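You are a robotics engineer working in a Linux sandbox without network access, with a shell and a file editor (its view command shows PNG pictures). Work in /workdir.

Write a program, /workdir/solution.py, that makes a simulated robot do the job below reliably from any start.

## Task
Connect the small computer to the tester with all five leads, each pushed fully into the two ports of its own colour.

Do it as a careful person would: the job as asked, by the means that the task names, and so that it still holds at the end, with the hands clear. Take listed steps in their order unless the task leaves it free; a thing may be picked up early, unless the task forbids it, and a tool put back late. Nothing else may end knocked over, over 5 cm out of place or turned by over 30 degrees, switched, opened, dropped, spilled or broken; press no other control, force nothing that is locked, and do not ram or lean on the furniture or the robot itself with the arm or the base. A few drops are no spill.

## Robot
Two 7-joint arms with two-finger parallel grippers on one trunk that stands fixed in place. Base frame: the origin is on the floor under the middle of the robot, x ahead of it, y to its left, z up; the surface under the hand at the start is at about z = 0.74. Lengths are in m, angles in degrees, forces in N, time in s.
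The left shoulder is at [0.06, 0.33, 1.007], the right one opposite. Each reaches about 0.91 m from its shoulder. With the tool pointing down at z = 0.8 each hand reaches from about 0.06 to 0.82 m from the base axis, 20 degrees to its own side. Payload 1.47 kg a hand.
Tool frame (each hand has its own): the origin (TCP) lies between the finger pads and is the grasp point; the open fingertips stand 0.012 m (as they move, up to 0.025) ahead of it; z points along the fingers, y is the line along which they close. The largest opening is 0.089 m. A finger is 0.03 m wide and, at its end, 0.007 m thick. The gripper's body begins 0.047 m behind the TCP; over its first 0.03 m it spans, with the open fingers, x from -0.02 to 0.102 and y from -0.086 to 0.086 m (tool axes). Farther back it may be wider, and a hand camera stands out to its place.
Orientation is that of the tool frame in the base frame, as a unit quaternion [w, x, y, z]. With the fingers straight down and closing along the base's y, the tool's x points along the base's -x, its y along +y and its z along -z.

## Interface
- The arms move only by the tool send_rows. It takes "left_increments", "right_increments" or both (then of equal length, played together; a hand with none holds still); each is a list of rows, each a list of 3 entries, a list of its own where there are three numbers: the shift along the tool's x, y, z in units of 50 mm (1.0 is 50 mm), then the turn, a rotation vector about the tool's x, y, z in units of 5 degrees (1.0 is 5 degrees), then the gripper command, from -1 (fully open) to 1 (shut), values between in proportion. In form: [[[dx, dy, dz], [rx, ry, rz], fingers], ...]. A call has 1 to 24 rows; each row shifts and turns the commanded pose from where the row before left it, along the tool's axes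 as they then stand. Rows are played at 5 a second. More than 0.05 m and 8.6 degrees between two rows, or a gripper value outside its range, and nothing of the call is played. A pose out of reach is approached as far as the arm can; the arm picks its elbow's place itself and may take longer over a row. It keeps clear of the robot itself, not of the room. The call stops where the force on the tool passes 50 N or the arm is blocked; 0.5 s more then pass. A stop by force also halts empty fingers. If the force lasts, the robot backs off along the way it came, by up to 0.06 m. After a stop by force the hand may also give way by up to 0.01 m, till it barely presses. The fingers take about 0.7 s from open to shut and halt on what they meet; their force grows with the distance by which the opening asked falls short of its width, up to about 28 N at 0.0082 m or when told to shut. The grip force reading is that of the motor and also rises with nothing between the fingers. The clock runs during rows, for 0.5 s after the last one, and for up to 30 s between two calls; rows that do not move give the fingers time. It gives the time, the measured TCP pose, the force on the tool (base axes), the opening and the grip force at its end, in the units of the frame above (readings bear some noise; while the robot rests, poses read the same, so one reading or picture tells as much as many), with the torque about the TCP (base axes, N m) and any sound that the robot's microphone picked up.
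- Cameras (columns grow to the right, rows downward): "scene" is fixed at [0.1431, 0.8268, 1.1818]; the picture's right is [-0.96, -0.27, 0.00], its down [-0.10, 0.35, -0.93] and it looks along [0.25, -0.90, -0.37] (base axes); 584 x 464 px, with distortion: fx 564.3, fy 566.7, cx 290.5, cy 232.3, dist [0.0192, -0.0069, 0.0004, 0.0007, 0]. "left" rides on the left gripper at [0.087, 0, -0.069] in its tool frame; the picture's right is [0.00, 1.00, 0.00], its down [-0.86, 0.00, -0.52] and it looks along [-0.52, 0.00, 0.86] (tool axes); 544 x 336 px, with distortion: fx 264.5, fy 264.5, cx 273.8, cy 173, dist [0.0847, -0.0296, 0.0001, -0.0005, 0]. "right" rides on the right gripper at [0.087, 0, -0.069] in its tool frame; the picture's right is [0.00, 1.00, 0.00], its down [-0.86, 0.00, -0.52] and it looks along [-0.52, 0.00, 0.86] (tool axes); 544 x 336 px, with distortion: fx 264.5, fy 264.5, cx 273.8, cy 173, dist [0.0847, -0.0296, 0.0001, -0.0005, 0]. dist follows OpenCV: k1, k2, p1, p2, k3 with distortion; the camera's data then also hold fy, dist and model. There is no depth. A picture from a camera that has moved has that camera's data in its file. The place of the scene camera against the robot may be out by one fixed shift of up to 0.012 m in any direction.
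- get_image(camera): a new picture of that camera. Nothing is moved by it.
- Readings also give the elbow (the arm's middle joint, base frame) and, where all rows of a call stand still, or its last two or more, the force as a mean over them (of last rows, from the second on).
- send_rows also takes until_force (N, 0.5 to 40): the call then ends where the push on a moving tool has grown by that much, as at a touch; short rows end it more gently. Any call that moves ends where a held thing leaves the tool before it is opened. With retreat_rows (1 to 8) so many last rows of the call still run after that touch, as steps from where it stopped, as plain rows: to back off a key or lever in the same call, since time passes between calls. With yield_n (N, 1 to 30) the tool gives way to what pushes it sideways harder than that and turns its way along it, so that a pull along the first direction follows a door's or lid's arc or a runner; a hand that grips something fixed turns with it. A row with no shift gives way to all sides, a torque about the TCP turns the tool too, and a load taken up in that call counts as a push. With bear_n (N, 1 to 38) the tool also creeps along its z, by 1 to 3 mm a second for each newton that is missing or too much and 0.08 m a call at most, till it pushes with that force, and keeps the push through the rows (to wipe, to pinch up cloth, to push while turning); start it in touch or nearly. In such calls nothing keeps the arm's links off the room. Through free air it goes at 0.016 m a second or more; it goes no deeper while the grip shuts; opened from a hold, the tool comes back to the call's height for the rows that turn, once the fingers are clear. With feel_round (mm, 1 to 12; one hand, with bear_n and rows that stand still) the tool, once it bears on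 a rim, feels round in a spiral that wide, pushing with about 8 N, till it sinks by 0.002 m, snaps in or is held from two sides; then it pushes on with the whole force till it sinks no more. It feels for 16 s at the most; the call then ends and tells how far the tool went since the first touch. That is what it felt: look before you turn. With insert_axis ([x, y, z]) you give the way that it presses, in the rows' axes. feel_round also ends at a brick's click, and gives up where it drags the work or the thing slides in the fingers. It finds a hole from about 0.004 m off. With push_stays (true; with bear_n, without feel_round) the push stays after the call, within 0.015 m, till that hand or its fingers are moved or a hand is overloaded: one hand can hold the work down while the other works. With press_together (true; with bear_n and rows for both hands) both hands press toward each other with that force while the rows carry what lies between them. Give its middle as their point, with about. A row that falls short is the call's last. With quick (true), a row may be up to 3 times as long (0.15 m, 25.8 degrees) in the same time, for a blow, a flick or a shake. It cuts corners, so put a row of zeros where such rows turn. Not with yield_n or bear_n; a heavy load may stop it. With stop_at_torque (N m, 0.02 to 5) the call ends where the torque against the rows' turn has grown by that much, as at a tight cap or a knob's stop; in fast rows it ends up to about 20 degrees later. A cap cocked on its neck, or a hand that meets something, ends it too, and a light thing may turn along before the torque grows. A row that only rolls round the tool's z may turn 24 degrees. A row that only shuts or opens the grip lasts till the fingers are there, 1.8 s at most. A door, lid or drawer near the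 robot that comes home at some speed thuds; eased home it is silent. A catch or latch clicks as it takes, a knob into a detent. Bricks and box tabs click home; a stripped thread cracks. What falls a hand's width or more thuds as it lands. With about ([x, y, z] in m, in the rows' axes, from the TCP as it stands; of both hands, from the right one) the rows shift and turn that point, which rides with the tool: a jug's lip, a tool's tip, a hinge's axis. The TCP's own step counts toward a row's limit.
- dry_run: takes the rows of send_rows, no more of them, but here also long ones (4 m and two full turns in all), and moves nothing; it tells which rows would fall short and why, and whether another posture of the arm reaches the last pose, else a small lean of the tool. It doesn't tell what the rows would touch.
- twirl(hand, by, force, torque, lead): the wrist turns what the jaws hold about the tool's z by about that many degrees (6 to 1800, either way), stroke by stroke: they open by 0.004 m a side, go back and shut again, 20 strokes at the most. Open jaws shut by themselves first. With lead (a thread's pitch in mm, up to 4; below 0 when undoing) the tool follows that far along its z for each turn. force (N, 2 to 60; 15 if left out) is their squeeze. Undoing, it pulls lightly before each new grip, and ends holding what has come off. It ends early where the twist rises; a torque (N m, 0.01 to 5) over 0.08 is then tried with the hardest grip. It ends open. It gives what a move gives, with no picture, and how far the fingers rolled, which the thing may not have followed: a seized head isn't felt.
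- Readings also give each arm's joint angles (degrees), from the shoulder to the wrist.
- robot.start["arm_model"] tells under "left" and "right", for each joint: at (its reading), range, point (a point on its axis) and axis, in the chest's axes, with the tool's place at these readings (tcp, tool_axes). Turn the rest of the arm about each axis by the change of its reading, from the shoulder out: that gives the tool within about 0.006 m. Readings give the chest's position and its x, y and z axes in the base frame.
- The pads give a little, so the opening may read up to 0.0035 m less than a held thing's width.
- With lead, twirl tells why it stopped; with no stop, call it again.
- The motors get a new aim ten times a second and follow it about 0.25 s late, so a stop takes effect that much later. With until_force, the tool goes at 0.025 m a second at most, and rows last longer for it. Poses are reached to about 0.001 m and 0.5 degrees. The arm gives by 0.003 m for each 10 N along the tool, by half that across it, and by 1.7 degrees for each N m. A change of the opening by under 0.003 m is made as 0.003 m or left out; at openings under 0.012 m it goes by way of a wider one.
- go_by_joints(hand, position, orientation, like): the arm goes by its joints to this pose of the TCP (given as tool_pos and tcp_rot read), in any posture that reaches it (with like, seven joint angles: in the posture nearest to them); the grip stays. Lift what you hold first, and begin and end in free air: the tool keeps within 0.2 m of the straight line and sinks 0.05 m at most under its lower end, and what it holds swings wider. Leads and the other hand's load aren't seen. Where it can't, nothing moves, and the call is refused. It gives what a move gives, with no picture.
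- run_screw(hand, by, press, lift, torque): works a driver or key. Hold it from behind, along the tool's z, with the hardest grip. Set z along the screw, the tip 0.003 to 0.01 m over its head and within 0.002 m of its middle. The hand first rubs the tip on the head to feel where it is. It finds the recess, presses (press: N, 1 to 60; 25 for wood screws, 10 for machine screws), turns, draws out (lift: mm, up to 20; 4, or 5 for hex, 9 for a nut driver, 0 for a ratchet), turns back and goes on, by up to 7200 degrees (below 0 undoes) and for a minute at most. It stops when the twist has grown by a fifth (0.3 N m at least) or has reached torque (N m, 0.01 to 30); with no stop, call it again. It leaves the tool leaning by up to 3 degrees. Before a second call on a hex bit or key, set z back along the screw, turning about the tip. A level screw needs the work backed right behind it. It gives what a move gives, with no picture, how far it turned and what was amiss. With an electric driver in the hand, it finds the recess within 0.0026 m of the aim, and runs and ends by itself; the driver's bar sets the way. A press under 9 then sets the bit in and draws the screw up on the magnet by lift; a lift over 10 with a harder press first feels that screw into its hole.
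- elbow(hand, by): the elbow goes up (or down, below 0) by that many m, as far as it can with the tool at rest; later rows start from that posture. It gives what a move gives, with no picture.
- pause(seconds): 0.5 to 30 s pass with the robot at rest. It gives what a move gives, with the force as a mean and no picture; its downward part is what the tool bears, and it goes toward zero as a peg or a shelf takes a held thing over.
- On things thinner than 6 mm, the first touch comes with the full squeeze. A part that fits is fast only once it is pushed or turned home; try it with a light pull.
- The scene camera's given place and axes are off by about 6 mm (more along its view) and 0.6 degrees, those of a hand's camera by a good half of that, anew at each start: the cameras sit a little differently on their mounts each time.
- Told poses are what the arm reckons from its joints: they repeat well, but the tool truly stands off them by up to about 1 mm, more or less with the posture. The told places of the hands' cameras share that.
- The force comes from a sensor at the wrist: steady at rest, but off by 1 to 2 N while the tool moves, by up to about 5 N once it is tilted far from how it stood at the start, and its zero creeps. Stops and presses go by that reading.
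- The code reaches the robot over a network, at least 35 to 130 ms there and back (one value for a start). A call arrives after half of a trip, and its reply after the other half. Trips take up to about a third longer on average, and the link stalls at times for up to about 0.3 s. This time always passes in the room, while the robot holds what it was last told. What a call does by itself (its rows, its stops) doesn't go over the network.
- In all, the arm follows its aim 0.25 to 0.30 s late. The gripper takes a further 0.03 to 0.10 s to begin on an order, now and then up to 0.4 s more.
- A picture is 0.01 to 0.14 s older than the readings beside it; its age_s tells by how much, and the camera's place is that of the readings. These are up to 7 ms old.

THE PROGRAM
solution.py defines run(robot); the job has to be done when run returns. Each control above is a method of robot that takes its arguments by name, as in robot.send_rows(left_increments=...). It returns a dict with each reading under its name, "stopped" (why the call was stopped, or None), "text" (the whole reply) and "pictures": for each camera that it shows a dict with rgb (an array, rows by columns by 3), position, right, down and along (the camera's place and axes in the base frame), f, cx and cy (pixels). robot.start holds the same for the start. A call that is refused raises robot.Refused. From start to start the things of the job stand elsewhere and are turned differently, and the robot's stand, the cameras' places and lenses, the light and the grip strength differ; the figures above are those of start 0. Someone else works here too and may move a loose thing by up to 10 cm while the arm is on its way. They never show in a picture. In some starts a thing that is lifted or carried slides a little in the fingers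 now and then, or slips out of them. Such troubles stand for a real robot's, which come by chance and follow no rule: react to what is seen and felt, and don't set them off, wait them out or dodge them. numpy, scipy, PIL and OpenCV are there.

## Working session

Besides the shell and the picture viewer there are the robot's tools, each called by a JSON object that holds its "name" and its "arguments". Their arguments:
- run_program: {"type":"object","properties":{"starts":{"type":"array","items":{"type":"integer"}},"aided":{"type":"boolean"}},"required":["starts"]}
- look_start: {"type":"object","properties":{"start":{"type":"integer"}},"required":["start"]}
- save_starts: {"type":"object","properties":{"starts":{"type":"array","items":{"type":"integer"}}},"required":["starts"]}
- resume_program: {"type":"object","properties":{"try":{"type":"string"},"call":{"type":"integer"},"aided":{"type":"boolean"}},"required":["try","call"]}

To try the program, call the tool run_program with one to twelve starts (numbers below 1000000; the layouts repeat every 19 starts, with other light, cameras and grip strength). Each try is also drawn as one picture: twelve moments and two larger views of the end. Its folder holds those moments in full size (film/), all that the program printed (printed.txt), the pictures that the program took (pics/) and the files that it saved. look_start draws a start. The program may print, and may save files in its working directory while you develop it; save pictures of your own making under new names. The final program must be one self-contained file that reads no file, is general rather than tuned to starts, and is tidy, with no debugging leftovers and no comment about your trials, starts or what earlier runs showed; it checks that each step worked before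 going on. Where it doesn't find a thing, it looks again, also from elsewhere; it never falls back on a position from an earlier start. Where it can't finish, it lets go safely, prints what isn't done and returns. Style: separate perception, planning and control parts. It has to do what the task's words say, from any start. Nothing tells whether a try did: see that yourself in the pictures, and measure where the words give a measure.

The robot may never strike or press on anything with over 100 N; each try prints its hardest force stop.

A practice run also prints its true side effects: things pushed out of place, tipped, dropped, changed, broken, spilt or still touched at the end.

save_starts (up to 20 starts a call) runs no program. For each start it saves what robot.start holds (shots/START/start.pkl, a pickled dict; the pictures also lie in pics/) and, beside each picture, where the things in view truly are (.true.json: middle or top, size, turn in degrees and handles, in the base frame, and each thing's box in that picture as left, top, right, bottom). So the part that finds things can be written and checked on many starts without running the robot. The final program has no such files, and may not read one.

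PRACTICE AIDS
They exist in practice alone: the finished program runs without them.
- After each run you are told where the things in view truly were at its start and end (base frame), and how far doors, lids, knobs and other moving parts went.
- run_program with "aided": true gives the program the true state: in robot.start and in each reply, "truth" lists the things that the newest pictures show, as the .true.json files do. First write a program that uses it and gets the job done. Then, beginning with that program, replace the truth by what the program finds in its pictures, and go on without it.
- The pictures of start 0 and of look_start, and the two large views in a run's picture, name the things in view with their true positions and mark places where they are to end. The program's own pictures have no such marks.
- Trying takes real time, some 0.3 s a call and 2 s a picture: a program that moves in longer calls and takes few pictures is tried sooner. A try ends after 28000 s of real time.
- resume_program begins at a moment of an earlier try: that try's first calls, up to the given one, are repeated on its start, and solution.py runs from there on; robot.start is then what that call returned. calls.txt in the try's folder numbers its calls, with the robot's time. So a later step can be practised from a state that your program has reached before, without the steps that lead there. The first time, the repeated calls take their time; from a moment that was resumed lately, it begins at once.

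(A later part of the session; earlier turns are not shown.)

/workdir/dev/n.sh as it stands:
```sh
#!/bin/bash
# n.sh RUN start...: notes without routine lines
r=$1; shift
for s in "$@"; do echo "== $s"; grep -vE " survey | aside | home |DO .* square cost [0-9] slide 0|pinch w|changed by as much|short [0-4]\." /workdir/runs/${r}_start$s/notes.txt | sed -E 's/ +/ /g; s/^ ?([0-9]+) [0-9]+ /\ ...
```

{"name": "run_program", "arguments": {"starts": [0,1,3,4,6,11,12,13,14,15,16,17]}}

```text
start 0: the program ran to its end; ended at 954 s after 589 calls; force stops 0; side effects: test power b is still touched; picture: runs/017_start0/film.png
truly, at the start (base frame, m): white keyboard lead middle [0.323, -0.102, 0.742]; white keyboard plug middle [0.306, 0.157, 0.745], turned 4.0 degrees; white keyboard plug middle [0.341, -0.361, 0.745], turned -176.0 degrees; blue video lead middle [0.371, 0.077, 0.742]; blue video plug middle [0.369, 0.325, 0.745], turned 1.0 degrees; blue video plug middle [0.374, -0.17, 0.745], turned -180.0 degrees; red power lead middle [0.44, -0.112, 0.742]; red power plug middle [0.405, 0.141, 0.746], turned 1.0 degrees; red power plug middle [0.478, -0.367, 0.746], turned -173.0 degrees; yellow network lead middle [0.419, 0.082, 0.744]; yellow network plug middle [0.406, 0.331, 0.747], turned 4.0 degrees; yellow network plug middle [0.439, -0.163, 0.747], turned -166.0 degrees; green sound lead middle [0.544, -0.089, 0.742]; green sound plug middle [0.49, 0.167, 0.745], turned 12.0 degrees; green sound plug middle [0.6, -0.345, 0.745], turned -168.0 degrees; tester middle [0.618, -0.155, 0.8], turned -96.0 degrees
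truly, at the end (base frame, m): white keyboard lead middle [0.408, -0.075, 0.761]; white keyboard plug middle [0.531, 0.047, 0.78], turned -93.0 degrees; white keyboard plug middle [0.507, -0.175, 0.781], turned -101.0 degrees; blue video lead middle [0.429, 0.075, 0.757]; blue video plug middle [0.541, 0.219, 0.78], turned -93.0 degrees; blue video plug middle [0.522, -0.091, 0.78], turned -100.0 degrees; red power lead middle [0.448, 0.001, 0.767]; red power plug middle [0.538, 0.176, 0.78], turned -92.0 degrees; red power plug middle [0.482, -0.04, 0.782], turned -90.0 degrees; yellow network lead middle [0.434, 0.039, 0.755]; yellow network plug middle [0.538, 0.134, 0.78], turned -93.0 degrees; yellow network plug middle [0.516, -0.133, 0.78], turned -100.0 degrees; green sound lead middle [0.405, -0.209, 0.754]; green sound plug middle [0.487, -0.217, 0.749], turned 164.0 degrees; green sound plug middle [0.236, -0.287, 0.714], turned 78.0 degrees; tester middle [0.612, -0.15, 0.8], turned -100.0 degrees
   port = self.sight_port(colour)
  File "solution.py", line 1496, in sight_port
    place = track_panel(self.arm.look(), self.panel, PANEL_EDGES)
                        ~~~~~~~~~~~~~^^
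  File "solution.py", line 1225, in look
    return self._view(self.robot.get_image(camera=self.hand))
                      ~~~~~~~~~~~~~~~~~~~~^^^^^^^^^^^^^^^^^^
  File "solution.py", line 1705, in call
    if s.n>=CAP_CALLS or s.last['time_s']>CAP_TIME or _time.time()-T0>CAP_REAL: raise Capped()
                                                                                ^^^^^^^^^^^^^^
<run_path>.Capped

8 setbacks;  589  954 ! Traceback (most recent call last):
  File "solution.py", line 1721, in run
    try: _run(REC)
         ~~~~^^^^^
  File "solution.py", line 1680, in run
    if worker.repeat(worker.connect

start 1: the program ran to its end; ended at 682 s after 441 calls; force stops 0; side effects: none; picture: runs/017_start1/film.png
truly, at the start (base frame, m): white keyboard lead middle [0.233, -0.022, 0.742]; white keyboard plug middle [0.228, 0.237, 0.745], turned 1.0 degrees; white keyboard plug middle [0.239, -0.281, 0.745], turned -179.0 degrees; blue video lead middle [0.37, -0.106, 0.743]; blue video plug middle [0.238, 0.091, 0.747], turned 62.0 degrees; blue video plug middle [0.441, -0.342, 0.745], turned -165.0 degrees; red power lead middle [0.323, -0.062, 0.743]; red power plug middle [0.306, 0.196, 0.746], turned -1.0 degrees; red power plug middle [0.343, -0.32, 0.746], turned -179.0 degrees; yellow network lead middle [0.322, 0.04, 0.744]; yellow network plug middle [0.33, 0.289, 0.747], turned -1.0 degrees; yellow network plug middle [0.325, -0.209, 0.747], turned 179.0 degrees; green sound lead middle [0.432, -0.124, 0.742]; green sound plug middle [0.375, 0.132, 0.745], turned 13.0 degrees; green sound plug middle [0.491, -0.379, 0.747], turned -168.0 degrees; tester middle [0.574, -0.21, 0.8], turned -93.0 degrees
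truly, at the end (base frame, m): white keyboard lead middle [0.341, -0.117, 0.758]; white keyboard plug middle [0.458, -0.004, 0.78], turned -91.0 degrees; white keyboard plug middle [0.473, -0.248, 0.78], turned -93.0 degrees; blue video lead middle [0.374, -0.002, 0.758]; blue video plug middle [0.463, 0.168, 0.78], turned -91.0 degrees; blue video plug middle [0.477, -0.162, 0.78], turned -93.0 degrees; red power lead middle [0.35, -0.011, 0.756]; red power plug middle [0.462, 0.125, 0.78], turned -91.0 degrees; red power plug middle [0.48, -0.119, 0.78], turned -93.0 degrees; yellow network lead middle [0.372, -0.036, 0.757]; yellow network plug middle [0.462, 0.082, 0.78], turned -92.0 degrees; yellow network plug middle [0.477, -0.205, 0.78], turned -93.0 degrees; green sound lead middle [0.37, -0.134, 0.755]; green sound plug middle [0.462, 0.039, 0.78], turned -92.0 degrees; green sound plug middle [0.473, -0.291, 0.78], turned -93.0 degrees; new board middle [0.375, 0.485, 0.759], turned -90.0 degrees
0 setbacks;  441  682 ! All five leads are connected.

start 3: the program ran to its end; ended at 1027 s after 720 calls; force stops 0; side effects: test video a is still touched; picture: runs/017_start3/film.png
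truly, at the start (base frame, m): white keyboard lead middle [0.296, -0.154, 0.742]; white keyboard plug middle [0.263, 0.1, 0.745], turned 7.0 degrees; white keyboard plug middle [0.323, -0.409, 0.745], turned -173.0 degrees; blue video lead middle [0.286, -0.07, 0.743]; blue video plug middle [0.321, 0.172, 0.745], turned -8.0 degrees; blue video plug middle [0.248, -0.313, 0.745], turned 169.0 degrees; red power lead middle [0.3, 0.022, 0.745]; red power plug middle [0.274, 0.275, 0.746], turned 8.0 degrees; red power plug middle [0.287, -0.231, 0.746], turned 179.0 degrees; yellow network lead middle [0.443, 0.058, 0.743]; yellow network plug middle [0.495, 0.301, 0.747], turned -11.0 degrees; yellow network plug middle [0.366, -0.178, 0.747], turned 156.0 degrees; green sound lead middle [0.402, -0.015, 0.743]; green sound plug middle [0.403, 0.248, 0.745], turned 1.0 degrees; green sound plug middle [0.414, -0.276, 0.745], turned -180.0 degrees; tester middle [0.591, -0.224, 0.8], turned -91.0 degrees
truly, at the end (base frame, m): white keyboard lead middle [0.299, -0.142, 0.749]; white keyboard plug middle [0.344, 0.052, 0.781], turned -106.0 degrees; white keyboard plug middle [0.323, -0.399, 0.745], turned -174.0 degrees; blue video lead middle [0.287, 0.085, 0.751]; blue video plug middle [0.385, 0.222, 0.785], turned -107.0 degrees; blue video plug middle [0.279, -0.148, 0.746], turned 169.0 degrees; red power lead middle [0.275, 0.182, 0.754]; red power plug middle [0.381, 0.177, 0.781], turned -109.0 degrees; red power plug middle [0.301, -0.02, 0.746], turned -161.0 degrees; yellow network lead middle [0.379, 0.08, 0.743]; yellow network plug middle [0.482, 0.295, 0.747], turned -41.0 degrees; yellow network plug middle [0.367, -0.161, 0.747], turned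 -169.0 degrees; green sound lead middle [0.304, 0.048, 0.75]; green sound plug middle [0.286, 0.249, 0.747], turned -114.0 degrees; green sound plug middle [0.398, -0.187, 0.746], turned 27.0 degrees; small computer middle [0.464, 0.106, 0.779], turned -106.0 degrees
im.R), 0.025), until_force=4)
    ~~~~~~~~~~^^^^^^^^^^^^^^^^^^^^^^^^^^^^^^^^^^^^^^^^^^^^^^^^^^^^^^^^^^^^^^^^^^^^^^^^^^^^^^^
  File "solution.py", line 1240, in travel
    stopped = self._send(poses[first:first + 24], **options)
  File "solution.py", line 1206, in _send
    reply = self.robot.send_rows(**{f"{self.hand}_increments": rows}, **options)
  File "solution.py", line 1705, in call
    if s.n>=CAP_CALLS or s.last['time_s']>CAP_TIME or _time.time()-T0>CAP_REAL: raise Capped()
                                                                                ^^^^^^^^^^^^^^
<run_path>.Capped

3 setbacks;  720 1026 ! Traceback (most recent call last):
  File "solution.py", line 1721, in run
    try: _run(REC)
         ~~~~^^^^^
  File "solution.py", line 1680, in run
    if worker.repeat(worker.connect

start 4: the program ran to its end; ended at 1128 s after 740 calls; force stops 0; side effects: test video b is still touched; test power lead is still touched; picture: runs/017_start4/film.png
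truly, at the start (base frame, m): white keyboard lead middle [0.382, -0.153, 0.742]; white keyboard plug middle [0.365, 0.106, 0.745], turned 4.0 degrees; white keyboard plug middle [0.399, -0.412, 0.745], turned -176.0 degrees; blue video lead middle [0.431, 0.012, 0.742]; blue video plug middle [0.448, 0.258, 0.745], turned -4.0 degrees; blue video plug middle [0.413, -0.235, 0.745], turned 176.0 degrees; red power lead middle [0.504, -0.176, 0.744]; red power plug middle [0.554, 0.076, 0.746], turned -18.0 degrees; red power plug middle [0.495, -0.434, 0.746], turned 174.0 degrees; yellow network lead middle [0.516, -0.142, 0.743]; yellow network plug middle [0.476, 0.104, 0.747], turned 12.0 degrees; yellow network plug middle [0.579, -0.383, 0.747], turned -163.0 degrees; green sound lead middle [0.51, -0.084, 0.744]; green sound plug middle [0.54, 0.175, 0.745], turned -4.0 degrees; green sound plug middle [0.51, -0.34, 0.746], turned -164.0 degrees; tester middle [0.658, -0.2, 0.8], turned -92.0 degrees
truly, at the end (base frame, m): white keyboard lead middle [0.395, -0.077, 0.758]; white keyboard plug middle [0.406, 0.094, 0.78], turned -112.0 degrees; white keyboard plug middle [0.557, -0.239, 0.78], turned -92.0 degrees; blue video lead middle [0.426, 0.055, 0.772]; blue video plug middle [0.475, 0.252, 0.78], turned -112.0 degrees; blue video plug middle [0.512, -0.151, 0.779], turned -93.0 degrees; red power lead middle [0.464, -0.11, 0.766]; red power plug middle [0.402, 0.093, 0.747], turned 1.0 degrees; red power plug middle [0.561, -0.11, 0.78], turned -91.0 degrees; yellow network lead middle [0.457, -0.124, 0.748]; yellow network plug middle [0.389, 0.112, 0.747], turned 1.0 degrees; yellow network plug middle [0.567, -0.345, 0.747], turned -152.0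 degrees; green sound lead middle [0.439, -0.07, 0.765]; green sound plug middle [0.424, 0.133, 0.78], turned -112.0 degrees; green sound plug middle [0.558, -0.282, 0.78], turned -94.0 degrees; tester middle [0.658, -0.2, 0.8], turned -92.0 degrees
   port = self.sight_port(colour)
  File "solution.py", line 1496, in sight_port
    place = track_panel(self.arm.look(), self.panel, PANEL_EDGES)
                        ~~~~~~~~~~~~~^^
  File "solution.py", line 1225, in look
    return self._view(self.robot.get_image(camera=self.hand))
                      ~~~~~~~~~~~~~~~~~~~~^^^^^^^^^^^^^^^^^^
  File "solution.py", line 1705, in call
    if s.n>=CAP_CALLS or s.last['time_s']>CAP_TIME or _time.time()-T0>CAP_REAL: raise Capped()
                                                                                ^^^^^^^^^^^^^^
<run_path>.Capped

11 setbacks;  740 1128 ! Traceback (most recent call last):
  File "solution.py", line 1721, in run
    try: _run(REC)
         ~~~~^^^^^
  File "solution.py", line 1680, in run
    if worker.repeat(worker.connect

start 6: the program ran to its end; ended at 998 s after 737 calls; force stops 0; side effects: none; picture: runs/017_start6/film.png
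truly, at the start (base frame, m): white keyboard lead middle [0.282, -0.002, 0.742]; white keyboard plug middle [0.291, 0.257, 0.745], turned -2.0 degrees; white keyboard plug middle [0.275, -0.261, 0.745], turned 178.0 degrees; blue video lead middle [0.238, -0.07, 0.742]; blue video plug middle [0.229, 0.176, 0.745], turned -3.0 degrees; blue video plug middle [0.241, -0.316, 0.745], turned 173.0 degrees; red power lead middle [0.398, -0.135, 0.743]; red power plug middle [0.356, 0.119, 0.746], turned 9.0 degrees; red power plug middle [0.43, -0.392, 0.746], turned -173.0 degrees; yellow network lead middle [0.411, -0.059, 0.743]; yellow network plug middle [0.406, 0.185, 0.747], turned 0.0 degrees; yellow network plug middle [0.393, -0.301, 0.747], turned -177.0 degrees; green sound lead middle [0.484, 0.024, 0.742]; green sound plug middle [0.508, 0.285, 0.745], turned -5.0 degrees; green sound plug middle [0.461, -0.237, 0.745], turned 175.0 degrees; tester middle [0.579, -0.217, 0.8], turned -89.0 degrees
truly, at the end (base frame, m): white keyboard lead middle [0.274, -0.032, 0.744]; white keyboard plug middle [0.389, 0.007, 0.748], turned -128.0 degrees; white keyboard plug middle [0.276, -0.256, 0.745], turned 177.0 degrees; blue video lead middle [0.298, 0.011, 0.753]; blue video plug middle [0.437, 0.173, 0.781], turned -99.0 degrees; blue video plug middle [0.241, -0.226, 0.745], turned 176.0 degrees; red power lead middle [0.354, -0.037, 0.749]; red power plug middle [0.431, 0.13, 0.781], turned -99.0 degrees; red power plug middle [0.412, -0.281, 0.746], turned -162.0 degrees; yellow network lead middle [0.414, -0.05, 0.743]; yellow network plug middle [0.411, 0.195, 0.747], turned 17.0 degrees; yellow network plug middle [0.39, -0.298, 0.747], turned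 171.0 degrees; green sound lead middle [0.382, -0.017, 0.762]; green sound plug middle [0.456, -0.207, 0.745], turned -162.0 degrees; small computer middle [0.522, 0.072, 0.779], turned -99.0 degrees; tester middle [0.579, -0.217, 0.8], turned -89.0 degrees
^^^^^
  File "solution.py", line 1247, in move
    stopped = self.travel(*((pose, speed) for pose in waypoints), **options)
  File "solution.py", line 1240, in travel
    stopped = self._send(poses[first:first + 24], **options)
  File "solution.py", line 1206, in _send
    reply = self.robot.send_rows(**{f"{self.hand}_increments": rows}, **options)
  File "solution.py", line 1705, in call
    if s.n>=CAP_CALLS or s.last['time_s']>CAP_TIME or _time.time()-T0>CAP_REAL: raise Capped()
                                                                                ^^^^^^^^^^^^^^
<run_path>.Capped

7 setbacks;  737  998 ! Traceback (most recent call last):
  File "solution.py", line 1721, in run
    try: _run(REC)
         ~~~~^^^^^
  File "solution.py", line 1680, in run
    if worker.repeat(worker.connect

start 11: the program ran to its end; ended at 632 s after 407 calls; force stops 0; side effects: none; picture: runs/017_start11/film.png
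truly, at the start (base frame, m): white keyboard lead middle [0.269, -0.126, 0.742]; white keyboard plug middle [0.241, 0.131, 0.745], turned 14.0 degrees; blue video lead middle [0.321, -0.126, 0.742]; blue video plug middle [0.328, 0.12, 0.745], turned 1.0 degrees; blue video plug middle [0.317, -0.374, 0.745], turned 178.0 degrees; red power lead middle [0.328, 0.041, 0.744]; red power plug middle [0.25, 0.284, 0.746], turned 13.0 degrees; red power plug middle [0.365, -0.21, 0.746], turned 178.0 degrees; yellow network lead middle [0.403, -0.008, 0.743]; yellow network plug middle [0.402, 0.242, 0.747], turned 0.0 degrees; yellow network plug middle [0.405, -0.257, 0.747], turned -180.0 degrees; green sound lead middle [0.445, -0.01, 0.742]; green sound plug middle [0.447, 0.252, 0.745], turned 0.0 degrees; green sound plug middle [0.445, -0.272, 0.745], turned 180.0 degrees; tester middle [0.573, -0.219, 0.8], turned -88.0 degrees; small computer middle [0.566, 0.07, 0.779], turned -88.0 degrees
truly, at the end (base frame, m): white keyboard lead middle [0.347, -0.144, 0.758]; white keyboard plug middle [0.47, -0.02, 0.78], turned -88.0 degrees; white keyboard plug middle [0.475, -0.265, 0.78], turned -88.0 degrees; blue video lead middle [0.369, -0.018, 0.76]; blue video plug middle [0.463, 0.152, 0.78], turned -87.0 degrees; blue video plug middle [0.472, -0.179, 0.78], turned -88.0 degrees; red power lead middle [0.349, -0.001, 0.756]; red power plug middle [0.465, 0.109, 0.78], turned -88.0 degrees; red power plug middle [0.471, -0.136, 0.78], turned -88.0 degrees; yellow network lead middle [0.368, -0.064, 0.757]; yellow network plug middle [0.469, 0.067, 0.78], turned -88.0 degrees; yellow network plug middle [0.475, -0.222, 0.78], turned -88.0 degrees;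 green sound lead middle [0.377, -0.123, 0.756]; green sound plug middle [0.471, 0.024, 0.78], turned -88.0 degrees; green sound plug middle [0.479, -0.308, 0.78], turned 91.0 degrees; new board middle [0.375, 0.485, 0.759], turned -90.0 degrees
0 setbacks;  407  632 ! All five leads are connected.

start 12: the program ran to its end; ended at 972 s after 596 calls; force stops 0; side effects: none; picture: runs/017_start12/film.png
truly, at the start (base frame, m): white keyboard lead middle [0.392, -0.246, 0.743]; white keyboard plug middle [0.314, 0.002, 0.745], turned 18.0 degrees; white keyboard plug middle [0.456, -0.497, 0.745], turned -167.0 degrees; blue video lead middle [0.354, -0.104, 0.742]; blue video plug middle [0.371, 0.143, 0.745], turned -3.0 degrees; blue video plug middle [0.339, -0.352, 0.745], turned 176.0 degrees; red power lead middle [0.459, -0.181, 0.742]; red power plug middle [0.464, 0.078, 0.746], turned -1.0 degrees; red power plug middle [0.455, -0.441, 0.746], turned 179.0 degrees; yellow network lead middle [0.538, -0.051, 0.743]; yellow network plug middle [0.58, 0.195, 0.747], turned -8.0 degrees; yellow network plug middle [0.509, -0.297, 0.747], turned 179.0 degrees; green sound lead middle [0.53, -0.226, 0.742]; green sound plug middle [0.542, 0.025, 0.745], turned -20.0 degrees; green sound plug middle [0.524, -0.485, 0.745], turned 177.0 degrees; tester middle [0.668, -0.331, 0.8], turned -95.0 degrees
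truly, at the end (base frame, m): white keyboard lead middle [0.443, -0.249, 0.757]; white keyboard plug middle [0.574, -0.127, 0.78], turned -86.0 degrees; white keyboard plug middle [0.565, -0.365, 0.78], turned -95.0 degrees; blue video lead middle [0.464, -0.116, 0.763]; blue video plug middle [0.561, 0.044, 0.78], turned -86.0 degrees; blue video plug middle [0.572, -0.279, 0.78], turned -96.0 degrees; red power lead middle [0.462, -0.148, 0.758]; red power plug middle [0.565, 0.001, 0.78], turned -86.0 degrees; red power plug middle [0.576, -0.237, 0.78], turned -94.0 degrees; yellow network lead middle [0.44, -0.16, 0.751]; yellow network plug middle [0.57, -0.041, 0.78], turned -86.0 degrees; yellow network plug middle [0.348, -0.359, 0.748], turned 38.0 degrees; green sound lead middle [0.47, -0.23, 0.755]; green sound plug middle [0.573, -0.084, 0.78], turned -86.0 degrees; green sound plug middle [0.564, -0.408, 0.78], turned -95.0 degrees; new board middle [0.475, 0.385, 0.759], turned -90.0 degrees
0 setbacks;  596  972 ! Not plugged in: yellow at the tester.

start 13: the program ran to its end; ended at 999 s after 647 calls; force stops 0; side effects: none; picture: runs/017_start13/film.png
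truly, at the start (base frame, m): white keyboard lead middle [0.304, 0.095, 0.742]; white keyboard plug middle [0.285, 0.354, 0.745], turned 4.0 degrees; white keyboard plug middle [0.324, -0.164, 0.745], turned -176.0 degrees; blue video lead middle [0.396, 0.066, 0.743]; blue video plug middle [0.409, 0.313, 0.745], turned -4.0 degrees; blue video plug middle [0.397, -0.182, 0.747], turned -177.0 degrees; red power lead middle [0.381, -0.022, 0.743]; red power plug middle [0.383, 0.231, 0.746], turned -13.0 degrees; red power plug middle [0.387, -0.278, 0.746], turned -180.0 degrees; yellow network lead middle [0.506, -0.115, 0.743]; yellow network plug middle [0.475, 0.133, 0.747], turned 5.0 degrees; yellow network plug middle [0.551, -0.36, 0.747], turned -168.0 degrees; green sound lead middle [0.447, -0.031, 0.742]; green sound plug middle [0.457, 0.231, 0.745], turned -2.0 degrees; green sound plug middle [0.439, -0.293, 0.745], turned 178.0 degrees; small computer middle [0.637, 0.123, 0.779], turned -90.0 degrees
truly, at the end (base frame, m): white keyboard lead middle [0.393, -0.053, 0.757]; white keyboard plug middle [0.537, 0.038, 0.78], turned -90.0 degrees; white keyboard plug middle [0.486, -0.198, 0.78], turned -98.0 degrees; blue video lead middle [0.42, 0.054, 0.759]; blue video plug middle [0.539, 0.21, 0.78], turned -90.0 degrees; blue video plug middle [0.497, -0.113, 0.78], turned -98.0 degrees; red power lead middle [0.418, 0.019, 0.755]; red power plug middle [0.539, 0.167, 0.78], turned -90.0 degrees; red power plug middle [0.503, -0.071, 0.78], turned -97.0 degrees; yellow network lead middle [0.391, -0.041, 0.751]; yellow network plug middle [0.54, 0.124, 0.78], turned -90.0 degrees; yellow network plug middle [0.29, -0.219, 0.75], turned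 8.0 degrees; green sound lead middle [0.429, -0.059, 0.755]; green sound plug middle [0.54, 0.081, 0.78], turned -91.0 degrees; green sound plug middle [0.482, -0.241, 0.78], turned -98.0 degrees; new board middle [0.425, 0.535, 0.759], turned -90.0 degrees
6 setbacks;  647  999 ! Not plugged in: yellow at the tester.

start 14: the program ran to its end; ended at 1035 s after 631 calls; force stops 0; side effects: none; picture: runs/017_start14/film.png
truly, at the start (base frame, m): white keyboard lead middle [0.283, -0.024, 0.743]; white keyboard plug middle [0.308, 0.23, 0.745], turned -2.0 degrees; white keyboard plug middle [0.283, -0.281, 0.745], turned -176.0 degrees; blue video lead middle [0.293, -0.086, 0.744]; blue video plug middle [0.262, 0.156, 0.746], turned 9.0 degrees; blue video plug middle [0.312, -0.33, 0.745], turned 180.0 degrees; red power lead middle [0.356, -0.045, 0.742]; red power plug middle [0.363, 0.215, 0.746], turned -1.0 degrees; red power plug middle [0.351, -0.305, 0.746], turned 179.0 degrees; yellow network lead middle [0.415, 0.002, 0.743]; yellow network plug middle [0.436, 0.246, 0.747], turned -4.0 degrees; yellow network plug middle [0.389, -0.235, 0.747], turned -170.0 degrees; green sound lead middle [0.405, -0.112, 0.743]; green sound plug middle [0.391, 0.149, 0.745], turned 3.0 degrees; green sound plug middle [0.413, -0.374, 0.745], turned -177.0 degrees; tester middle [0.578, -0.268, 0.8], turned -90.0 degrees
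truly, at the end (base frame, m): white keyboard lead middle [0.342, -0.144, 0.762]; white keyboard plug middle [0.474, -0.086, 0.78], turned -87.0 degrees; white keyboard plug middle [0.331, -0.35, 0.748], turned 166.0 degrees; blue video lead middle [0.362, -0.088, 0.768]; blue video plug middle [0.462, 0.084, 0.78], turned -80.0 degrees; blue video plug middle [0.478, -0.224, 0.78], turned -91.0 degrees; red power lead middle [0.347, -0.017, 0.757]; red power plug middle [0.403, -0.068, 0.746], turned -138.0 degrees; red power plug middle [0.466, 0.042, 0.78], turned -86.0 degrees; yellow network lead middle [0.381, -0.101, 0.754]; yellow network plug middle [0.469, 0.0, 0.78], turned -86.0 degrees; yellow network plug middle [0.48, -0.267, 0.78], turned -91.0 degrees; green sound lead middle [0.414, -0.156, 0.749]; green sound plug middle [0.473, -0.043, 0.78], turned -87.0 degrees; green sound plug middle [0.403, -0.391, 0.745], turned 176.0 degrees; tester middle [0.578, -0.268, 0.8], turned -90.0 degrees
File "solution.py", line 1436, in check_panel
    view = self.arm.look_from(pose, MAX_OPENING)
  File "solution.py", line 1262, in look_from
    return self.look()
           ~~~~~~~~~^^
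  File "solution.py", line 1225, in look
    return self._view(self.robot.get_image(camera=self.hand))
                      ~~~~~~~~~~~~~~~~~~~~^^^^^^^^^^^^^^^^^^
  File "solution.py", line 1705, in call
    if s.n>=CAP_CALLS or s.last['time_s']>CAP_TIME or _time.time()-T0>CAP_REAL: raise Capped()
                                                                                ^^^^^^^^^^^^^^
<run_path>.Capped

5 setbacks;  631 1035 ! Traceback (most recent call last):
  File "solution.py", line 1721, in run
    try: _run(REC)
         ~~~~^^^^^
  File "solution.py", line 1680, in run
    if worker.repeat(worker.connect

start 15: the program ran to its end; ended at 793 s after 484 calls; force stops 0; side effects: none; picture: runs/017_start15/film.png
truly, at the start (base frame, m): white keyboard lead middle [0.469, -0.131, 0.743]; white keyboard plug middle [0.486, 0.127, 0.745], turned -10.0 degrees; white keyboard plug middle [0.46, -0.391, 0.745], turned 178.0 degrees; blue video lead middle [0.534, 0.018, 0.742]; blue video plug middle [0.56, 0.265, 0.745], turned -6.0 degrees; blue video plug middle [0.51, -0.228, 0.745], turned 175.0 degrees; red power lead middle [0.513, 0.005, 0.743]; red power plug middle [0.448, 0.255, 0.746], turned 11.0 degrees; red power plug middle [0.569, -0.246, 0.746], turned 180.0 degrees; yellow network lead middle [0.613, -0.157, 0.744]; yellow network plug middle [0.559, 0.084, 0.747], turned 21.0 degrees; yellow network plug middle [0.629, -0.405, 0.747], turned -178.0 degrees; green sound lead middle [0.607, 0.04, 0.742]; green sound plug middle [0.603, 0.301, 0.745], turned 1.0 degrees; green sound plug middle [0.615, -0.221, 0.745], turned -176.0 degrees; tester middle [0.767, -0.227, 0.8], turned -92.0 degrees
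truly, at the end (base frame, m): white keyboard lead middle [0.541, -0.139, 0.759]; white keyboard plug middle [0.67, -0.028, 0.78], turned -87.0 degrees; white keyboard plug middle [0.666, -0.266, 0.78], turned -93.0 degrees; blue video lead middle [0.568, -0.015, 0.762]; blue video plug middle [0.664, 0.144, 0.78], turned -88.0 degrees; blue video plug middle [0.67, -0.18, 0.78], turned -93.0 degrees; red power lead middle [0.546, -0.013, 0.758]; red power plug middle [0.666, 0.102, 0.78], turned -88.0 degrees; red power plug middle [0.672, -0.137, 0.78], turned -92.0 degrees; yellow network lead middle [0.571, -0.119, 0.756]; yellow network plug middle [0.668, 0.058, 0.78], turned -85.0 degrees; yellow network plug middle [0.668, -0.224, 0.78], turned -89.0 degrees; green sound lead middle [0.572, -0.124, 0.759]; green sound plug middle [0.671, 0.016, 0.78], turned -88.0 degrees; green sound plug middle [0.667, -0.309, 0.78], turned 87.0 degrees; scrap tray middle [0.7, 0.482, 0.754], turned -90.0 degrees
3 setbacks;  484  793 ! All five leads are connected.

start 16: the program ran to its end; ended at 852 s after 575 calls; force stops 0; side effects: none; picture: runs/017_start16/film.png
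truly, at the start (base frame, m): white keyboard lead middle [0.278, -0.143, 0.742]; white keyboard plug middle [0.268, 0.116, 0.745], turned 2.0 degrees; white keyboard plug middle [0.287, -0.402, 0.745], turned -178.0 degrees; blue video lead middle [0.347, 0.001, 0.743]; blue video plug middle [0.373, 0.248, 0.745], turned -4.0 degrees; blue video plug middle [0.314, -0.244, 0.745], turned 173.0 degrees; red power lead middle [0.342, -0.029, 0.742]; red power plug middle [0.314, 0.225, 0.746], turned 8.0 degrees; red power plug middle [0.369, -0.284, 0.746], turned -175.0 degrees; yellow network lead middle [0.406, -0.094, 0.744]; yellow network plug middle [0.428, 0.148, 0.747], turned -19.0 degrees; yellow network plug middle [0.411, -0.341, 0.747], turned 179.0 degrees; green sound lead middle [0.411, -0.02, 0.743]; green sound plug middle [0.414, 0.24, 0.745], turned -1.0 degrees; green sound plug middle [0.409, -0.28, 0.75], turned -176.0 degrees; tester middle [0.577, -0.216, 0.8], turned -89.0 degrees
truly, at the end (base frame, m): white keyboard lead middle [0.346, -0.132, 0.758]; white keyboard plug middle [0.46, -0.005, 0.78], turned -95.0 degrees; white keyboard plug middle [0.479, -0.261, 0.78], turned -89.0 degrees; blue video lead middle [0.381, -0.005, 0.757]; blue video plug middle [0.474, 0.166, 0.779], turned -93.0 degrees; blue video plug middle [0.477, -0.175, 0.78], turned -89.0 degrees; red power lead middle [0.355, -0.011, 0.757]; red power plug middle [0.471, 0.124, 0.78], turned -95.0 degrees; red power plug middle [0.476, -0.132, 0.78], turned -89.0 degrees; yellow network lead middle [0.364, -0.071, 0.751]; yellow network plug middle [0.31, 0.141, 0.749], turned -13.0 degrees; yellow network plug middle [0.48, -0.218, 0.78], turned -89.0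 degrees; green sound lead middle [0.387, -0.108, 0.758]; green sound plug middle [0.466, 0.038, 0.78], turned -95.0 degrees; green sound plug middle [0.482, -0.304, 0.78], turned 91.0 degrees; new board middle [0.375, 0.485, 0.759], turned -90.0 degrees
4 setbacks;  575  852 ! Not plugged in: yellow at the computer.

start 17: the program ran to its end; ended at 1062 s after 657 calls; force stops 0; side effects: none; picture: runs/017_start17/film.png
truly, at the start (base frame, m): white keyboard lead middle [0.395, 0.004, 0.742]; white keyboard plug middle [0.43, -0.253, 0.745], turned -172.0 degrees; blue video lead middle [0.4, -0.185, 0.743]; blue video plug middle [0.408, 0.061, 0.746], turned -2.0 degrees; blue video plug middle [0.388, -0.431, 0.745], turned 177.0 degrees; red power lead middle [0.45, -0.142, 0.742]; red power plug middle [0.446, 0.117, 0.746], turned 1.0 degrees; red power plug middle [0.455, -0.402, 0.746], turned -179.0 degrees; yellow network lead middle [0.549, -0.037, 0.743]; yellow network plug middle [0.596, 0.209, 0.747], turned -5.0 degrees; yellow network plug middle [0.495, -0.28, 0.747], turned 169.0 degrees; green sound lead middle [0.559, -0.059, 0.743]; green sound plug middle [0.564, 0.202, 0.745], turned 2.0 degrees; green sound plug middle [0.55, -0.32, 0.745], turned 178.0 degrees; tester middle [0.669, -0.271, 0.8], turned -93.0 degrees; small computer middle [0.678, 0.003, 0.779], turned -88.0 degrees
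truly, at the end (base frame, m): white keyboard lead middle [0.454, -0.188, 0.758]; white keyboard plug middle [0.581, -0.086, 0.78], turned -88.0 degrees; white keyboard plug middle [0.568, -0.309, 0.78], turned -92.0 degrees; blue video lead middle [0.406, -0.085, 0.753]; blue video plug middle [0.573, 0.082, 0.78], turned -72.0 degrees; blue video plug middle [0.303, -0.259, 0.745], turned -152.0 degrees; red power lead middle [0.468, -0.108, 0.756]; red power plug middle [0.577, 0.043, 0.78], turned -88.0 degrees; red power plug middle [0.574, -0.18, 0.78], turned -92.0 degrees; yellow network lead middle [0.463, -0.097, 0.754]; yellow network plug middle [0.58, 0.0, 0.78], turned -89.0 degrees; yellow network plug middle [0.38, -0.308, 0.749], turned 84.0 degrees; green sound lead middle [0.478, -0.164, 0.759]; green sound plug middle [0.582, -0.043, 0.78], turned -88.0 degrees; green sound plug middle [0.569, -0.352, 0.78], turned 87.0 degrees; new board middle [0.475, 0.435, 0.759], turned -90.0 degrees
2) for waypoint in way_over(self.aim, pose)))
    ~~~~~~~~~~~^^^^^^^^^^^^^^^^^^^^^^^^^^^^^^^^^^^^^^^^^^^^^^^^^^^^^^^^^^^^^^
  File "solution.py", line 1240, in travel
    stopped = self._send(poses[first:first + 24], **options)
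  File "solution.py", line 1206, in _send
    reply = self.robot.send_rows(**{f"{self.hand}_increments": rows}, **options)
  File "solution.py", line 1705, in call
    if s.n>=CAP_CALLS or s.last['time_s']>CAP_TIME or _time.time()-T0>CAP_REAL: raise Capped()
                                                                                ^^^^^^^^^^^^^^
<run_path>.Capped

3 setbacks;  657 1062 ! Traceback (most recent call last):
  File "solution.py", line 1721, in run
    try: _run(REC)
         ~~~~^^^^^
  File "solution.py", line 1680, in run
    if worker.repeat(worker.connect
```

```bash
cd /workdir/dev; cat k1.py | head -30; cat v1.py; ./n.sh 017 3 6 | cut -c1-3500
```

```text
from lib import *
# k1.py RUN start n0 n1 : print calls
run,st,a,b=sys.argv[1],sys.argv[2],int(sys.argv[3]),int(sys.argv[4])
for n,name,k,r in pickle.load(open(f'../runs/{run}_start{st}/calls.pkl','rb')):
    if a<=n<=b:
        h='left' if 'left_increments' in k or k.get('hand')=='left' else 'right'; T=tcp(r,h)
        print(n,h[0],name[:4],len(k.get(h+'_increments',[])),{x:y for x,y in k.items() if x in('until_force','bear_n')},f"t{r['time_s']:.0f}",np.round(T.p/MM,1),f'yaw{T.heading/DEG:.0f} z',np.round(T.R[:,2],2),'F',np.round(r[h+'_force'],1),'T',np.round(r[h+'_torque'],2),f"w{r[h+'_width']/MM:.1f}",(r['stopped'] or '')[:int(sys.argv[5]) if len(sys.argv)>5 else 18])
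from lib import *
# usage: v1.py run cols start:tag[:k] or start:N (first picture at or after call N)
run,cols=sys.argv[1],int(sys.argv[2]); ims=[]
for a in sys.argv[3:]:
    st,tag,*k=a.split(':'); L=[e for e in pickle.load(open(glob.glob(f'../runs/{run}_start{st}')[0]+'/log.pkl','rb')) if 'picture' in e]
    es=[e for e in L if e['n']>=int(tag)][:1] if tag.isdigit() else [e for e in L if e['tag'].startswith(tag)]
    if k: es=[es[int(j)] for j in k[0].split(',')]
    for e in es:
        im=np.ascontiguousarray(e['picture']['rgb'][::-1,::-1] if e['cam']!='scene' else e['picture']['rgb']).copy(); cv2.putText(im,f"{st} {e['n']} {e['cam'][0]} {e['tag']}",(4,330),0,.55,(255,255,0),1); ims.append(im)
tile(ims,cols)
== 3
7 l calibrated 0;14 r calibrated 0;93 l odd gaps [inf inf 13 inf -0] {'green', 'white'};95 l odd gaps [inf inf 14 inf 0 ] {'green', 'white'};97 l PRESS green 13;115 l STUCK [-11 -0 1] [-22 -0 2];123 l panel moved [-17 8 0 -4];123 l odd gaps [inf inf -9 inf -1] {'white'};125 l odd gaps [inf -6 1 inf -1] {'white'};127 l PRESS green 0;145 l STUCK [0 0 -0] [-23 1 3];153 l panel moved [-20 9 0 -3];153 l odd gaps [inf inf 4 inf 0] {'white'};155 l odd gaps [inf inf 1 inf -0] {'white'};157 l PRESS green 1;176 l STUCK [1 -0 1] [-23 -0 3];184 l panel moved [-23 10 0 -3];184 l odd gaps [inf inf 0 inf -0] {'white'};186 l odd gaps [inf inf 0 inf -1 ] {'white'};188 l PRESS green 0;206 l STUCK [2 -0 0] [-22 -0 2];214 l panel moved [-22 9 0 -3];214 l odd gaps [inf inf 2 inf -1 ] {'white'};216 l odd gaps [inf inf 1 inf -1 ] {'white'};218 l PRESS green 2;237 l STUCK [1 -0 0] [-23 -0 4];245 l panel moved [-21 9 0 -3];245 l odd gaps [inf inf 2 inf -1] {'white'};247 l odd gaps [inf inf 2 inf -1 ] {'white'};249 l PRESS green 2;272 l STUCK [8 -2 0] [-20 -3 1];274 ! ['heard: pop'];284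 l DO yellow pinch 84 [487 290] 50;299 l DO blue pinch 76 [322 166] 80;318 l DO green rake 91 slide 79 [328 83] -1;411 l DO green square 25 [326 159] 8;435 l STUCK [-9 -0 -2 ] [-23 -1 3];444 l panel moved [4 -5 0 1];478 l STUCK [0 -1 -1] [-18 -2 0];487 l panel moved [7 -5 0 1];487 l odd gaps [1 inf inf 3 0] {'white', 'red', 'blue'};489 l odd gaps [1 -5 inf 3 0 ] {'white', 'red', 'blue'};491 l PRESS yellow -3;511 l STUCK [7 0 0] [-23 -0 4];516 l odd gaps [1 -7 inf 3 0] {'red', 'white'};518 l odd gaps [1 -5 inf 3 0] {'red', 'white'};520 l PRESS yellow -5;540 l STUCK [7 0 -0] [-22 1 1];545 l odd gaps [1 -7 inf 3 0] {'red', 'white'};547 l odd gaps [1 -4 inf 3 0] {'red', 'white'};549 l PRESS yellow -4;568 l STUCK [6 1 -0] [-23 -1 4];573 l odd gaps [0 -6 inf 2 -0] {'red', 'white'};575 l odd gaps [2 -3 inf 3 0 ] {'red', 'white'};577 l PRESS yellow -3;598 l STUCK [7 -0 -0] [-23 -0 3];603 l odd gaps [1 -5 inf 3 0 ] {'red', 'white'};605 l odd gaps [-2 inf inf 3 -0] {'red', 'white'};607 l PRESS blue 3;626 l STUCK [2 2 0] [-24 4 6];634 l panel moved [-15 4 0 3];634 l odd gaps [0 inf inf 6 0] {'red', 'white'};636 l odd gaps [-0 inf inf 5 -0] {'red', 'white'};638 l PRESS blue 5;672 l STUCK [23 10 -0] [-13 5 -1];680 l panel moved [-0 6 0 -0];680 l odd gaps [0 inf inf 4 -0] {'red', 'white'};682 l odd gaps [1 inf inf 5 0] {'red', 'white'};684 l PRESS blue 4;718 l STUCK [23 10 -0 ] [-14 6 -0];720 ! ['heard: pop'];720 ! Traceback (most recent call last):; File "solution.py", line 1721, in run; try: _run(REC); ~~~~^^^^^; File "solution.py", line 1680, in run; if worker.repeat(worker.connect_a_plug, Worker.MAX_STEPS) == 0 and turn_number ; ~~~~~~~~~~~~~^^^^^^^^^^^^^^^^^^^^^^^^^^^^^^^^^^^^^^^^^; File "solution.py", line 1347, in repeat; if not step():; ~~~~^^; File "solution.py", line 1392, in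 connect_a_plug; self.press_home(loose[0], gaps[loose[0]]); ~~~~~~~~~~~~~~~^^^^^^^^^^^^^^^^^^^^^^^^^^; File "solution.py", line 1627, in press_home; self.let_go(); ~~~~~~~~~~~^^; File "solution.py", line 1563, in let_go; arm.travel((Pose(arm.aim.p * [1, 1, 0] + floor.p * UP, arm.aim.R), 0), until_fo; ~~~~~~~~~~^^^^^^^^^^^^^^^^^^^^^^^^^^^^^^^^^^^^^^^^^^^^^^^^^^^^^^^^^^^^^^^^^^^^^; File "solution.py", line 1240, in travel; stopped = self._send(poses[first:first + 24], **options); File "solution.py", line 1206, in _send; reply = self.robot.send_rows(**{f"{self.hand}_increments": rows}, **options); File "solution.py",
== 6
7 l calibrated 0;14 r calibrated 0;23 l PEEL green 84 [493 128];131 l odd gaps [inf inf 15 inf -0] {'green', 'white'};133 l odd gaps [inf inf 16 inf -0] {'green', 'white'};135 l PRESS green 16;152 l STUCK [-15 -0 0] [-23 2 2];160 l panel moved [-17 8 0 -3];160 l odd gaps [inf inf 16 inf -0] {'white'};162 l odd gaps [inf inf 0 inf -0] {'white'};164 l PRESS green 15;181 l STUCK [-13 -0 -0] [-22 1 2];189 l panel moved [-18 8 0 -3];189 l odd gaps [inf inf 19 inf -1] {'white'};191 l odd gaps [inf inf 19 inf -0] {'white'};193 l PRESS green 19;211 l STUCK [-15 -0 0] [-22 0 2];219 l panel moved [-18 10 0 -3];219 l odd gaps [inf inf 19 inf -0] {'white'};221 l odd gaps [inf inf 20 inf -1] {'white'};223 l PRESS green 20;244 l STUCK [-10 -3 0] [-18 -3 1];246 ! ['heard: pop'];260 l DO green square 46 slide 12 [386 70] -19;288 l STUCK [3 -3 -0] [-19 -3 2];297 l panel moved [3 -6 0 2];297 l odd gaps [inf inf -7 inf 0] {'white'};299 l odd gaps [inf -2 -2 inf -0] {'white'};301 l PRESS green -2;327 l STUCK [15 -5 0] [-20 -3 3];332 l panel moved [5 -6 0 2];371 l odd gaps [inf -3 -9 inf inf] {'green', 'white'};373 l odd gaps [inf inf -7 inf inf] {'green', 'white'};415 l odd gaps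 [0 -3 -9 inf -6] {'green', 'red'};417 l odd gaps [6 inf -7 inf inf] {'green', 'red'};419 l PRESS red 5;433 l STUCK [-5 -0 0] [-22 1 4];435 ! ['heard: pop'];441 l panel moved [-11 0 0 1];441 l odd gaps [inf inf 20 inf -4] {'green'};443 l odd gaps [inf inf -1 inf inf] {'green'};445 l PRESS green 20;463 l STUCK [-15 -1 -0] [-22 -2 2];465 ! ['heard: pop'];471 l panel moved [-14 7 0 -2];471 l odd gaps [20 inf inf inf -1 ] set();473 l odd gaps [inf inf inf inf -0] set();475 l PRESS white -0;509 l STUCK [26 -13 -0] [-16 -3 2];511 ! ['heard: pop'];519 l panel moved [8 -5 0 2];531 l DO green square 25 [345 50] -23;566 l STUCK [11 -2 8] [-1 0 0];572 l panel moved [3 -3 0 1];572 l odd gaps [inf inf 0 inf inf] set();574 l odd gaps [inf inf 2 inf inf] set();588 l DO red square 38 [409 146] -10;621 l odd gaps [-1 inf 1 inf inf] {'red'};623 l odd gaps [0 inf 1 inf inf] {'red'};635 l DO yellow pinch 103 [416 185] 113;646 l odd gaps [0 inf 1 inf inf] {'red'};648 l odd gaps [-4 inf 1 inf inf] {'red'};690 l odd gaps [1 inf 1 0 inf] {'blue', 'red'};692 l odd gaps [-4 inf 1 0 inf] {'blue', 'red'};704 ! no way is seen to take these plugs: white, yellow;706 l odd gaps [1 inf 1 -0 inf] {'blue', 'red'};708 l odd gaps [-4 inf 1 -0 inf] {'blue', 'red'};720 ! no way is seen to take these plugs: white, yellow;722 l odd gaps [-0 inf 0 0 inf] {'blue', 'red'};724 l odd gaps [-3 inf 1 0 inf] {'blue', 'red'};736 l DO yellow pinch 249 [414 187] 107;737 ! Traceback (most recent call last):; File "solution.py", line 1721, in run; try: _run(REC); ~~~~^^^^^; File "solution.py", line 1680, in run; if worker.repeat(worker.connect_a_plug, Worker.MAX_STEPS) == 0 and turn_number ; ~~~~~~~~~~~~~^^^^^^^^^^^^^^^^^^^^^^^^^^^^^^^^^^^^^^^^^; File "solution.py", line 1347, in repeat; if not step():; ~~~~^^; File "solution.py",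 line 1403, in connect_a_plug; self.handle(grasp); ~~~~~~~~~~~^^^^^^^; File "solution.py", line 1412, in handle; self.reach(grasp); ~~~~~~~~~~^^^^^^^; File "solution.py", line 1515, in reach; short = arm.lower(grasp.landing); File "solution.py", line 1269, in lower; self.move(pose.advanced(z=-start)); ~~~~~~~~~^^^^^^^^^^^^^^^^^^^^^^^^^; File "solution.py", line 1247, in move; stopped = self.travel(*((pose, speed) for pose in waypoints), **options); File "solution.py", line 1240, in travel; stopped = self._send
```

```bash
cd /workdir/dev; grep -nE "green|home" ../runs/017_start3/notes.txt | head -6 | cut -c1-150; grep -nE "green|home" ../runs/017_start6/notes.txt | head -8 | cut -c1-150; python k1.py 017 3 76 116 | cut -c1-150; python v1.py 017 2 3:93 3:123 6:131 6:133
```

```text
5:  51   90 l home [-1.8 -0.3 -0.4] [-11.  -0.  -0.]
7:  64  108 l DO green square cost 0 slide 0 at [405. 240.] 91
8:  86  146 l home [0.2 0.1 0.3] [-12.   1.   0.]
9:  93  154 l odd gaps [ inf  inf 13.5  inf -0.5] {'green', 'white'}
10:  95  156 l odd gaps [ inf  inf 14.5  inf  0. ] {'green', 'white'}
11:  97  159 l PRESS green 13.500000000000002
3:  23   39 l PEEL green cost 84 [493. 128.]
8:  84  148 l home [-0.7  0.2  0.5] [-12.   1.   0.]
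10:  97  165 l DO green square cost 0 slide 0 at [311. 172.] 61
11: 124  203 l home [0.6 0.1 0.9] [-12.   0.   1.]
12: 131  210 l odd gaps [ inf  inf 15.5  inf -0.5] {'green', 'white'}
13: 133  212 l odd gaps [ inf  inf 16.5  inf -0.5] {'green', 'white'}
14: 135  214 l PRESS green 16.499999999999996
19: 164  249 l PRESS green 15.999999999999996
76 l send 2 {} t135 [456.4  30.6 801.6] yaw-2 z [ 0.07 -0.   -1.  ] F [-3.9  1.1  0.1] T [0.08 0.1  0.03] w10.4 
77 l send 2 {} t136 [456.7  30.6 801.8] yaw-2 z [ 0.07  0.   -1.  ] F [-5.8  1.6  1. ] T [0.1  0.07 0.05] w10.4 
78 l send 2 {} t137 [457.   30.5 801.9] yaw-2 z [ 0.07  0.   -1.  ] F [-7.1  2.1  1.7] T [0.11 0.1  0.07] w10.4 
79 l send 2 {} t138 [457.7  30.6 801.7] yaw-2 z [ 0.07  0.   -1.  ] F [-8.8  1.8  2.2] T [0.09 0.11 0.06] w10.4 
80 l send 2 {} t140 [457.7  30.6 801.8] yaw-2 z [ 0.06  0.   -1.  ] F [-8.8  1.2  0.6] T [0.09 0.09 0.04] w10.4 
81 l send 2 {} t141 [458.   30.6 801.8] yaw-2 z [ 0.06  0.   -1.  ] F [-10.    1.8   1.4] T [0.1  0.14 0.06] w10.4 
82 l send 2 {} t142 [458.4  30.6 802. ] yaw-2 z [ 0.06  0.   -1.  ] F [-12.    1.5   1.9] T [0.1  0.17 0.04] w10.4 
83 l send 2 {} t143 [458.8  30.5 802. ] yaw-2 z [ 0.06  0.   -1.  ] F [-14.    2.3   3. ] T [0.12 0.12 0.07] w10.4 
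84 l send 2 {} t144 [459.4  30.4 802. ] yaw-2 z [ 0.06  0.   -1.  ] F [-14.9   3.    1.9] T [0.11 0.25 0.09] w10.4 
85 l send 2 {} t145 [463.   30.5 802. ] yaw-2 z [ 0.06 -0.   -1.  ] F [-9.7  0.3 -1.1] T [0.07 0.17 0.01] w10.4 
86 l send 2 {} t146 [463.1  30.4 802. ] yaw-2 z [ 0.06  0.   -1.  ] F [-12.    1.7   0.3] T [0.05 0.18 0.05] w10.4 
87 l send 2 {} t147 [463.   30.6 801.9] yaw-2 z [ 0.06 -0.01 -1.  ] F [-1.9 -3.3 -5.2] T [ 0.02  0.16 -0.07] w10.4 
88 l send 1 {} t149 [463.   30.6 801.9] yaw-2 z [ 0.06 -0.01 -1.  ] F [-0.3 -0.4 -0.2] T [ 0.07 -0.05  0.  ] w17.3 
89 l send 2 {} t150 [460.   32.  805.3] yaw-2 z [ 0.07 -0.01 -1.  ] F [ 0.   0.  -0.3] T [ 0.01 -0.01  0.  ] w17.7 
90 l send 8 {} t152 [456.6  32.3 913. ] yaw-2 z [ 0.07 -0.01 -1.  ] F [-0.2 -0.2 -0.1] T [ 0.04 -0.04  0.  ] w17.3 
91 l send 1 {} t153 [456.7  32.2 913. ] yaw-2 z [ 0.07 -0.01 -1.  ] F [-0.3 -0.3 -0.2] T [ 0.04 -0.06  0.  ] w0.0 
92 l send 3 {} t154 [458.5  72.9 922.6] yaw-2 z [-0.2   0.01 -0.98] F [ 0.  -0.3 -0.1] T [ 0.07  0.01 -0.01] w88.7 
94 l send 6 {} t156 [445.7  91.3 918.5] yaw28 z [-0.08 -0.04 -1.  ] F [ 0.  -0.4 -0.3] T [ 0.07  0.01 -0.01] w88.7 
96 l send 7 {} t159 [441.9  52.7 919.3] yaw-22 z [-0.08  0.04 -1.  ] F [-0.1 -0.1 -0.2] T [ 0.03 -0.01  0.  ] w88.7 
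98 l send 7 {} t161 [446.3  30.9 842.4] yaw-2 z [ 0.08  0.   -1.  ] F [-0.2 -0.3 -0.1] T [ 0.05 -0.04  0.  ] w18.4 
99 l send 2 {} t162 [448.2  30.5 822.5] yaw-2 z [ 0.07  0.   -1.  ] F [-0.3 -0.1 -0.3] T [ 0.03 -0.04  0.  ] w18.4 
100 l send 7 {'until_force': 4} t165 [449.9  31.  802.7] yaw-2 z [ 0.07  0.   -1.  ] F [-0.3 -0.4 -0.1] T [ 0.06 -0.05  0.01] w18.4 
101 l send 1 {} t166 [449.9  31.1 802.8] yaw-2 z [ 0.08  0.   -1.  ] F [-0.6  0.1  0.1] T [ 0.05 -0.08  0.02] w10.4 
102 l send 2 {} t167 [449.9  31.1 802.9] yaw-2 z [ 0.07  0.   -1.  ] F [-2.7  0.7  1.2] T [ 0.08 -0.05  0.04] w10.4 
103 l send 2 {} t168 [450.   31.  802.9] yaw-2 z [ 0.07  0.   -1.  ] F [-4.5  1.5  2.1] T [ 0.08 -0.03  0.07] w10.4 
104 l send 2 {} t169 [450.1  30.9 802.9] yaw-2 z [ 0.07  0.   -1.  ] F [-7.1  1.4  1.7] T [0.07 0.05 0.06] w10.4 
105 l send 2 {} t170 [450.2  30.8 803. ] yaw-2 z [ 0.07  0.   -1.  ] F [-8.8  1.9  2.7] T [0.1  0.07 0.08] w10.4 
106 l send 2 {} t171 [450.2  30.8 802.9] yaw-2 z [ 0.06  0.   -1.  ] F [-10.9   1.9   3.1] T [0.04 0.07 0.06] w10.4 
107 l send 2 {} t172 [450.3  30.7 803. ] yaw-2 z [ 0.06  0.01 -1.  ] F [-11.9   2.3   2.3] T [0.02 0.12 0.06] w10.4 
108 l send 2 {} t173 [450.4  30.8 803. ] yaw-2 z [ 0.06  0.01 -1.  ] F [-14.1   1.8   2.9] T [0.05 0.11 0.05] w10.4 
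109 l send 2 {} t174 [450.4  30.7 803.1] yaw-2 z [ 0.06  0.01 -1.  ] F [-15.3   1.9   2. ] T [0.06 0.16 0.05] w10.4 
110 l send 2 {} t176 [450.2  30.5 803.3] yaw-2 z [ 0.05  0.01 -1.  ] F [-17.1   1.5   2.6] T [0.07 0.21 0.05] w10.4 
111 l send 2 {} t177 [450.3  30.4 803.4] yaw-2 z [ 0.05  0.01 -1.  ] F [-18.2   1.9   1.4] T [0.03 0.24 0.05] w10.4 
112 l send 2 {} t178 [450.4  30.4 803.4] yaw-2 z [ 0.05  0.01 -1.  ] F [-19.6   2.5   2.2] T [0.06 0.31 0.06] w10.4 
113 l send 2 {} t179 [450.5  30.5 803.4] yaw-3 z [ 0.05  0.01 -1.  ] F [-20.4   1.    0.7] T [0.07 0.39 0.04] w10.4 
114 l send 2 {} t180 [451.9  30.1 803.2] yaw-3 z [ 0.04  0.01 -1.  ] F [-19.9   0.2   0. ] T [0.03 0.37 0.02] w10.4 
115 l send 2 {} t181 [451.9  30.1 803.3] yaw-3 z [ 0.04  0.01 -1.  ] F [-22.5   0.3   1.4] T [0.03 0.37 0.04] w10.4 
116 l send 3 {} t182 [451.7  30.5 803.7] yaw-2 z [ 0.06 -0.   -1.  ] F [-5.9 -3.8 -5.4] T [-0.02  0.27 -0.11] w10.4 
```

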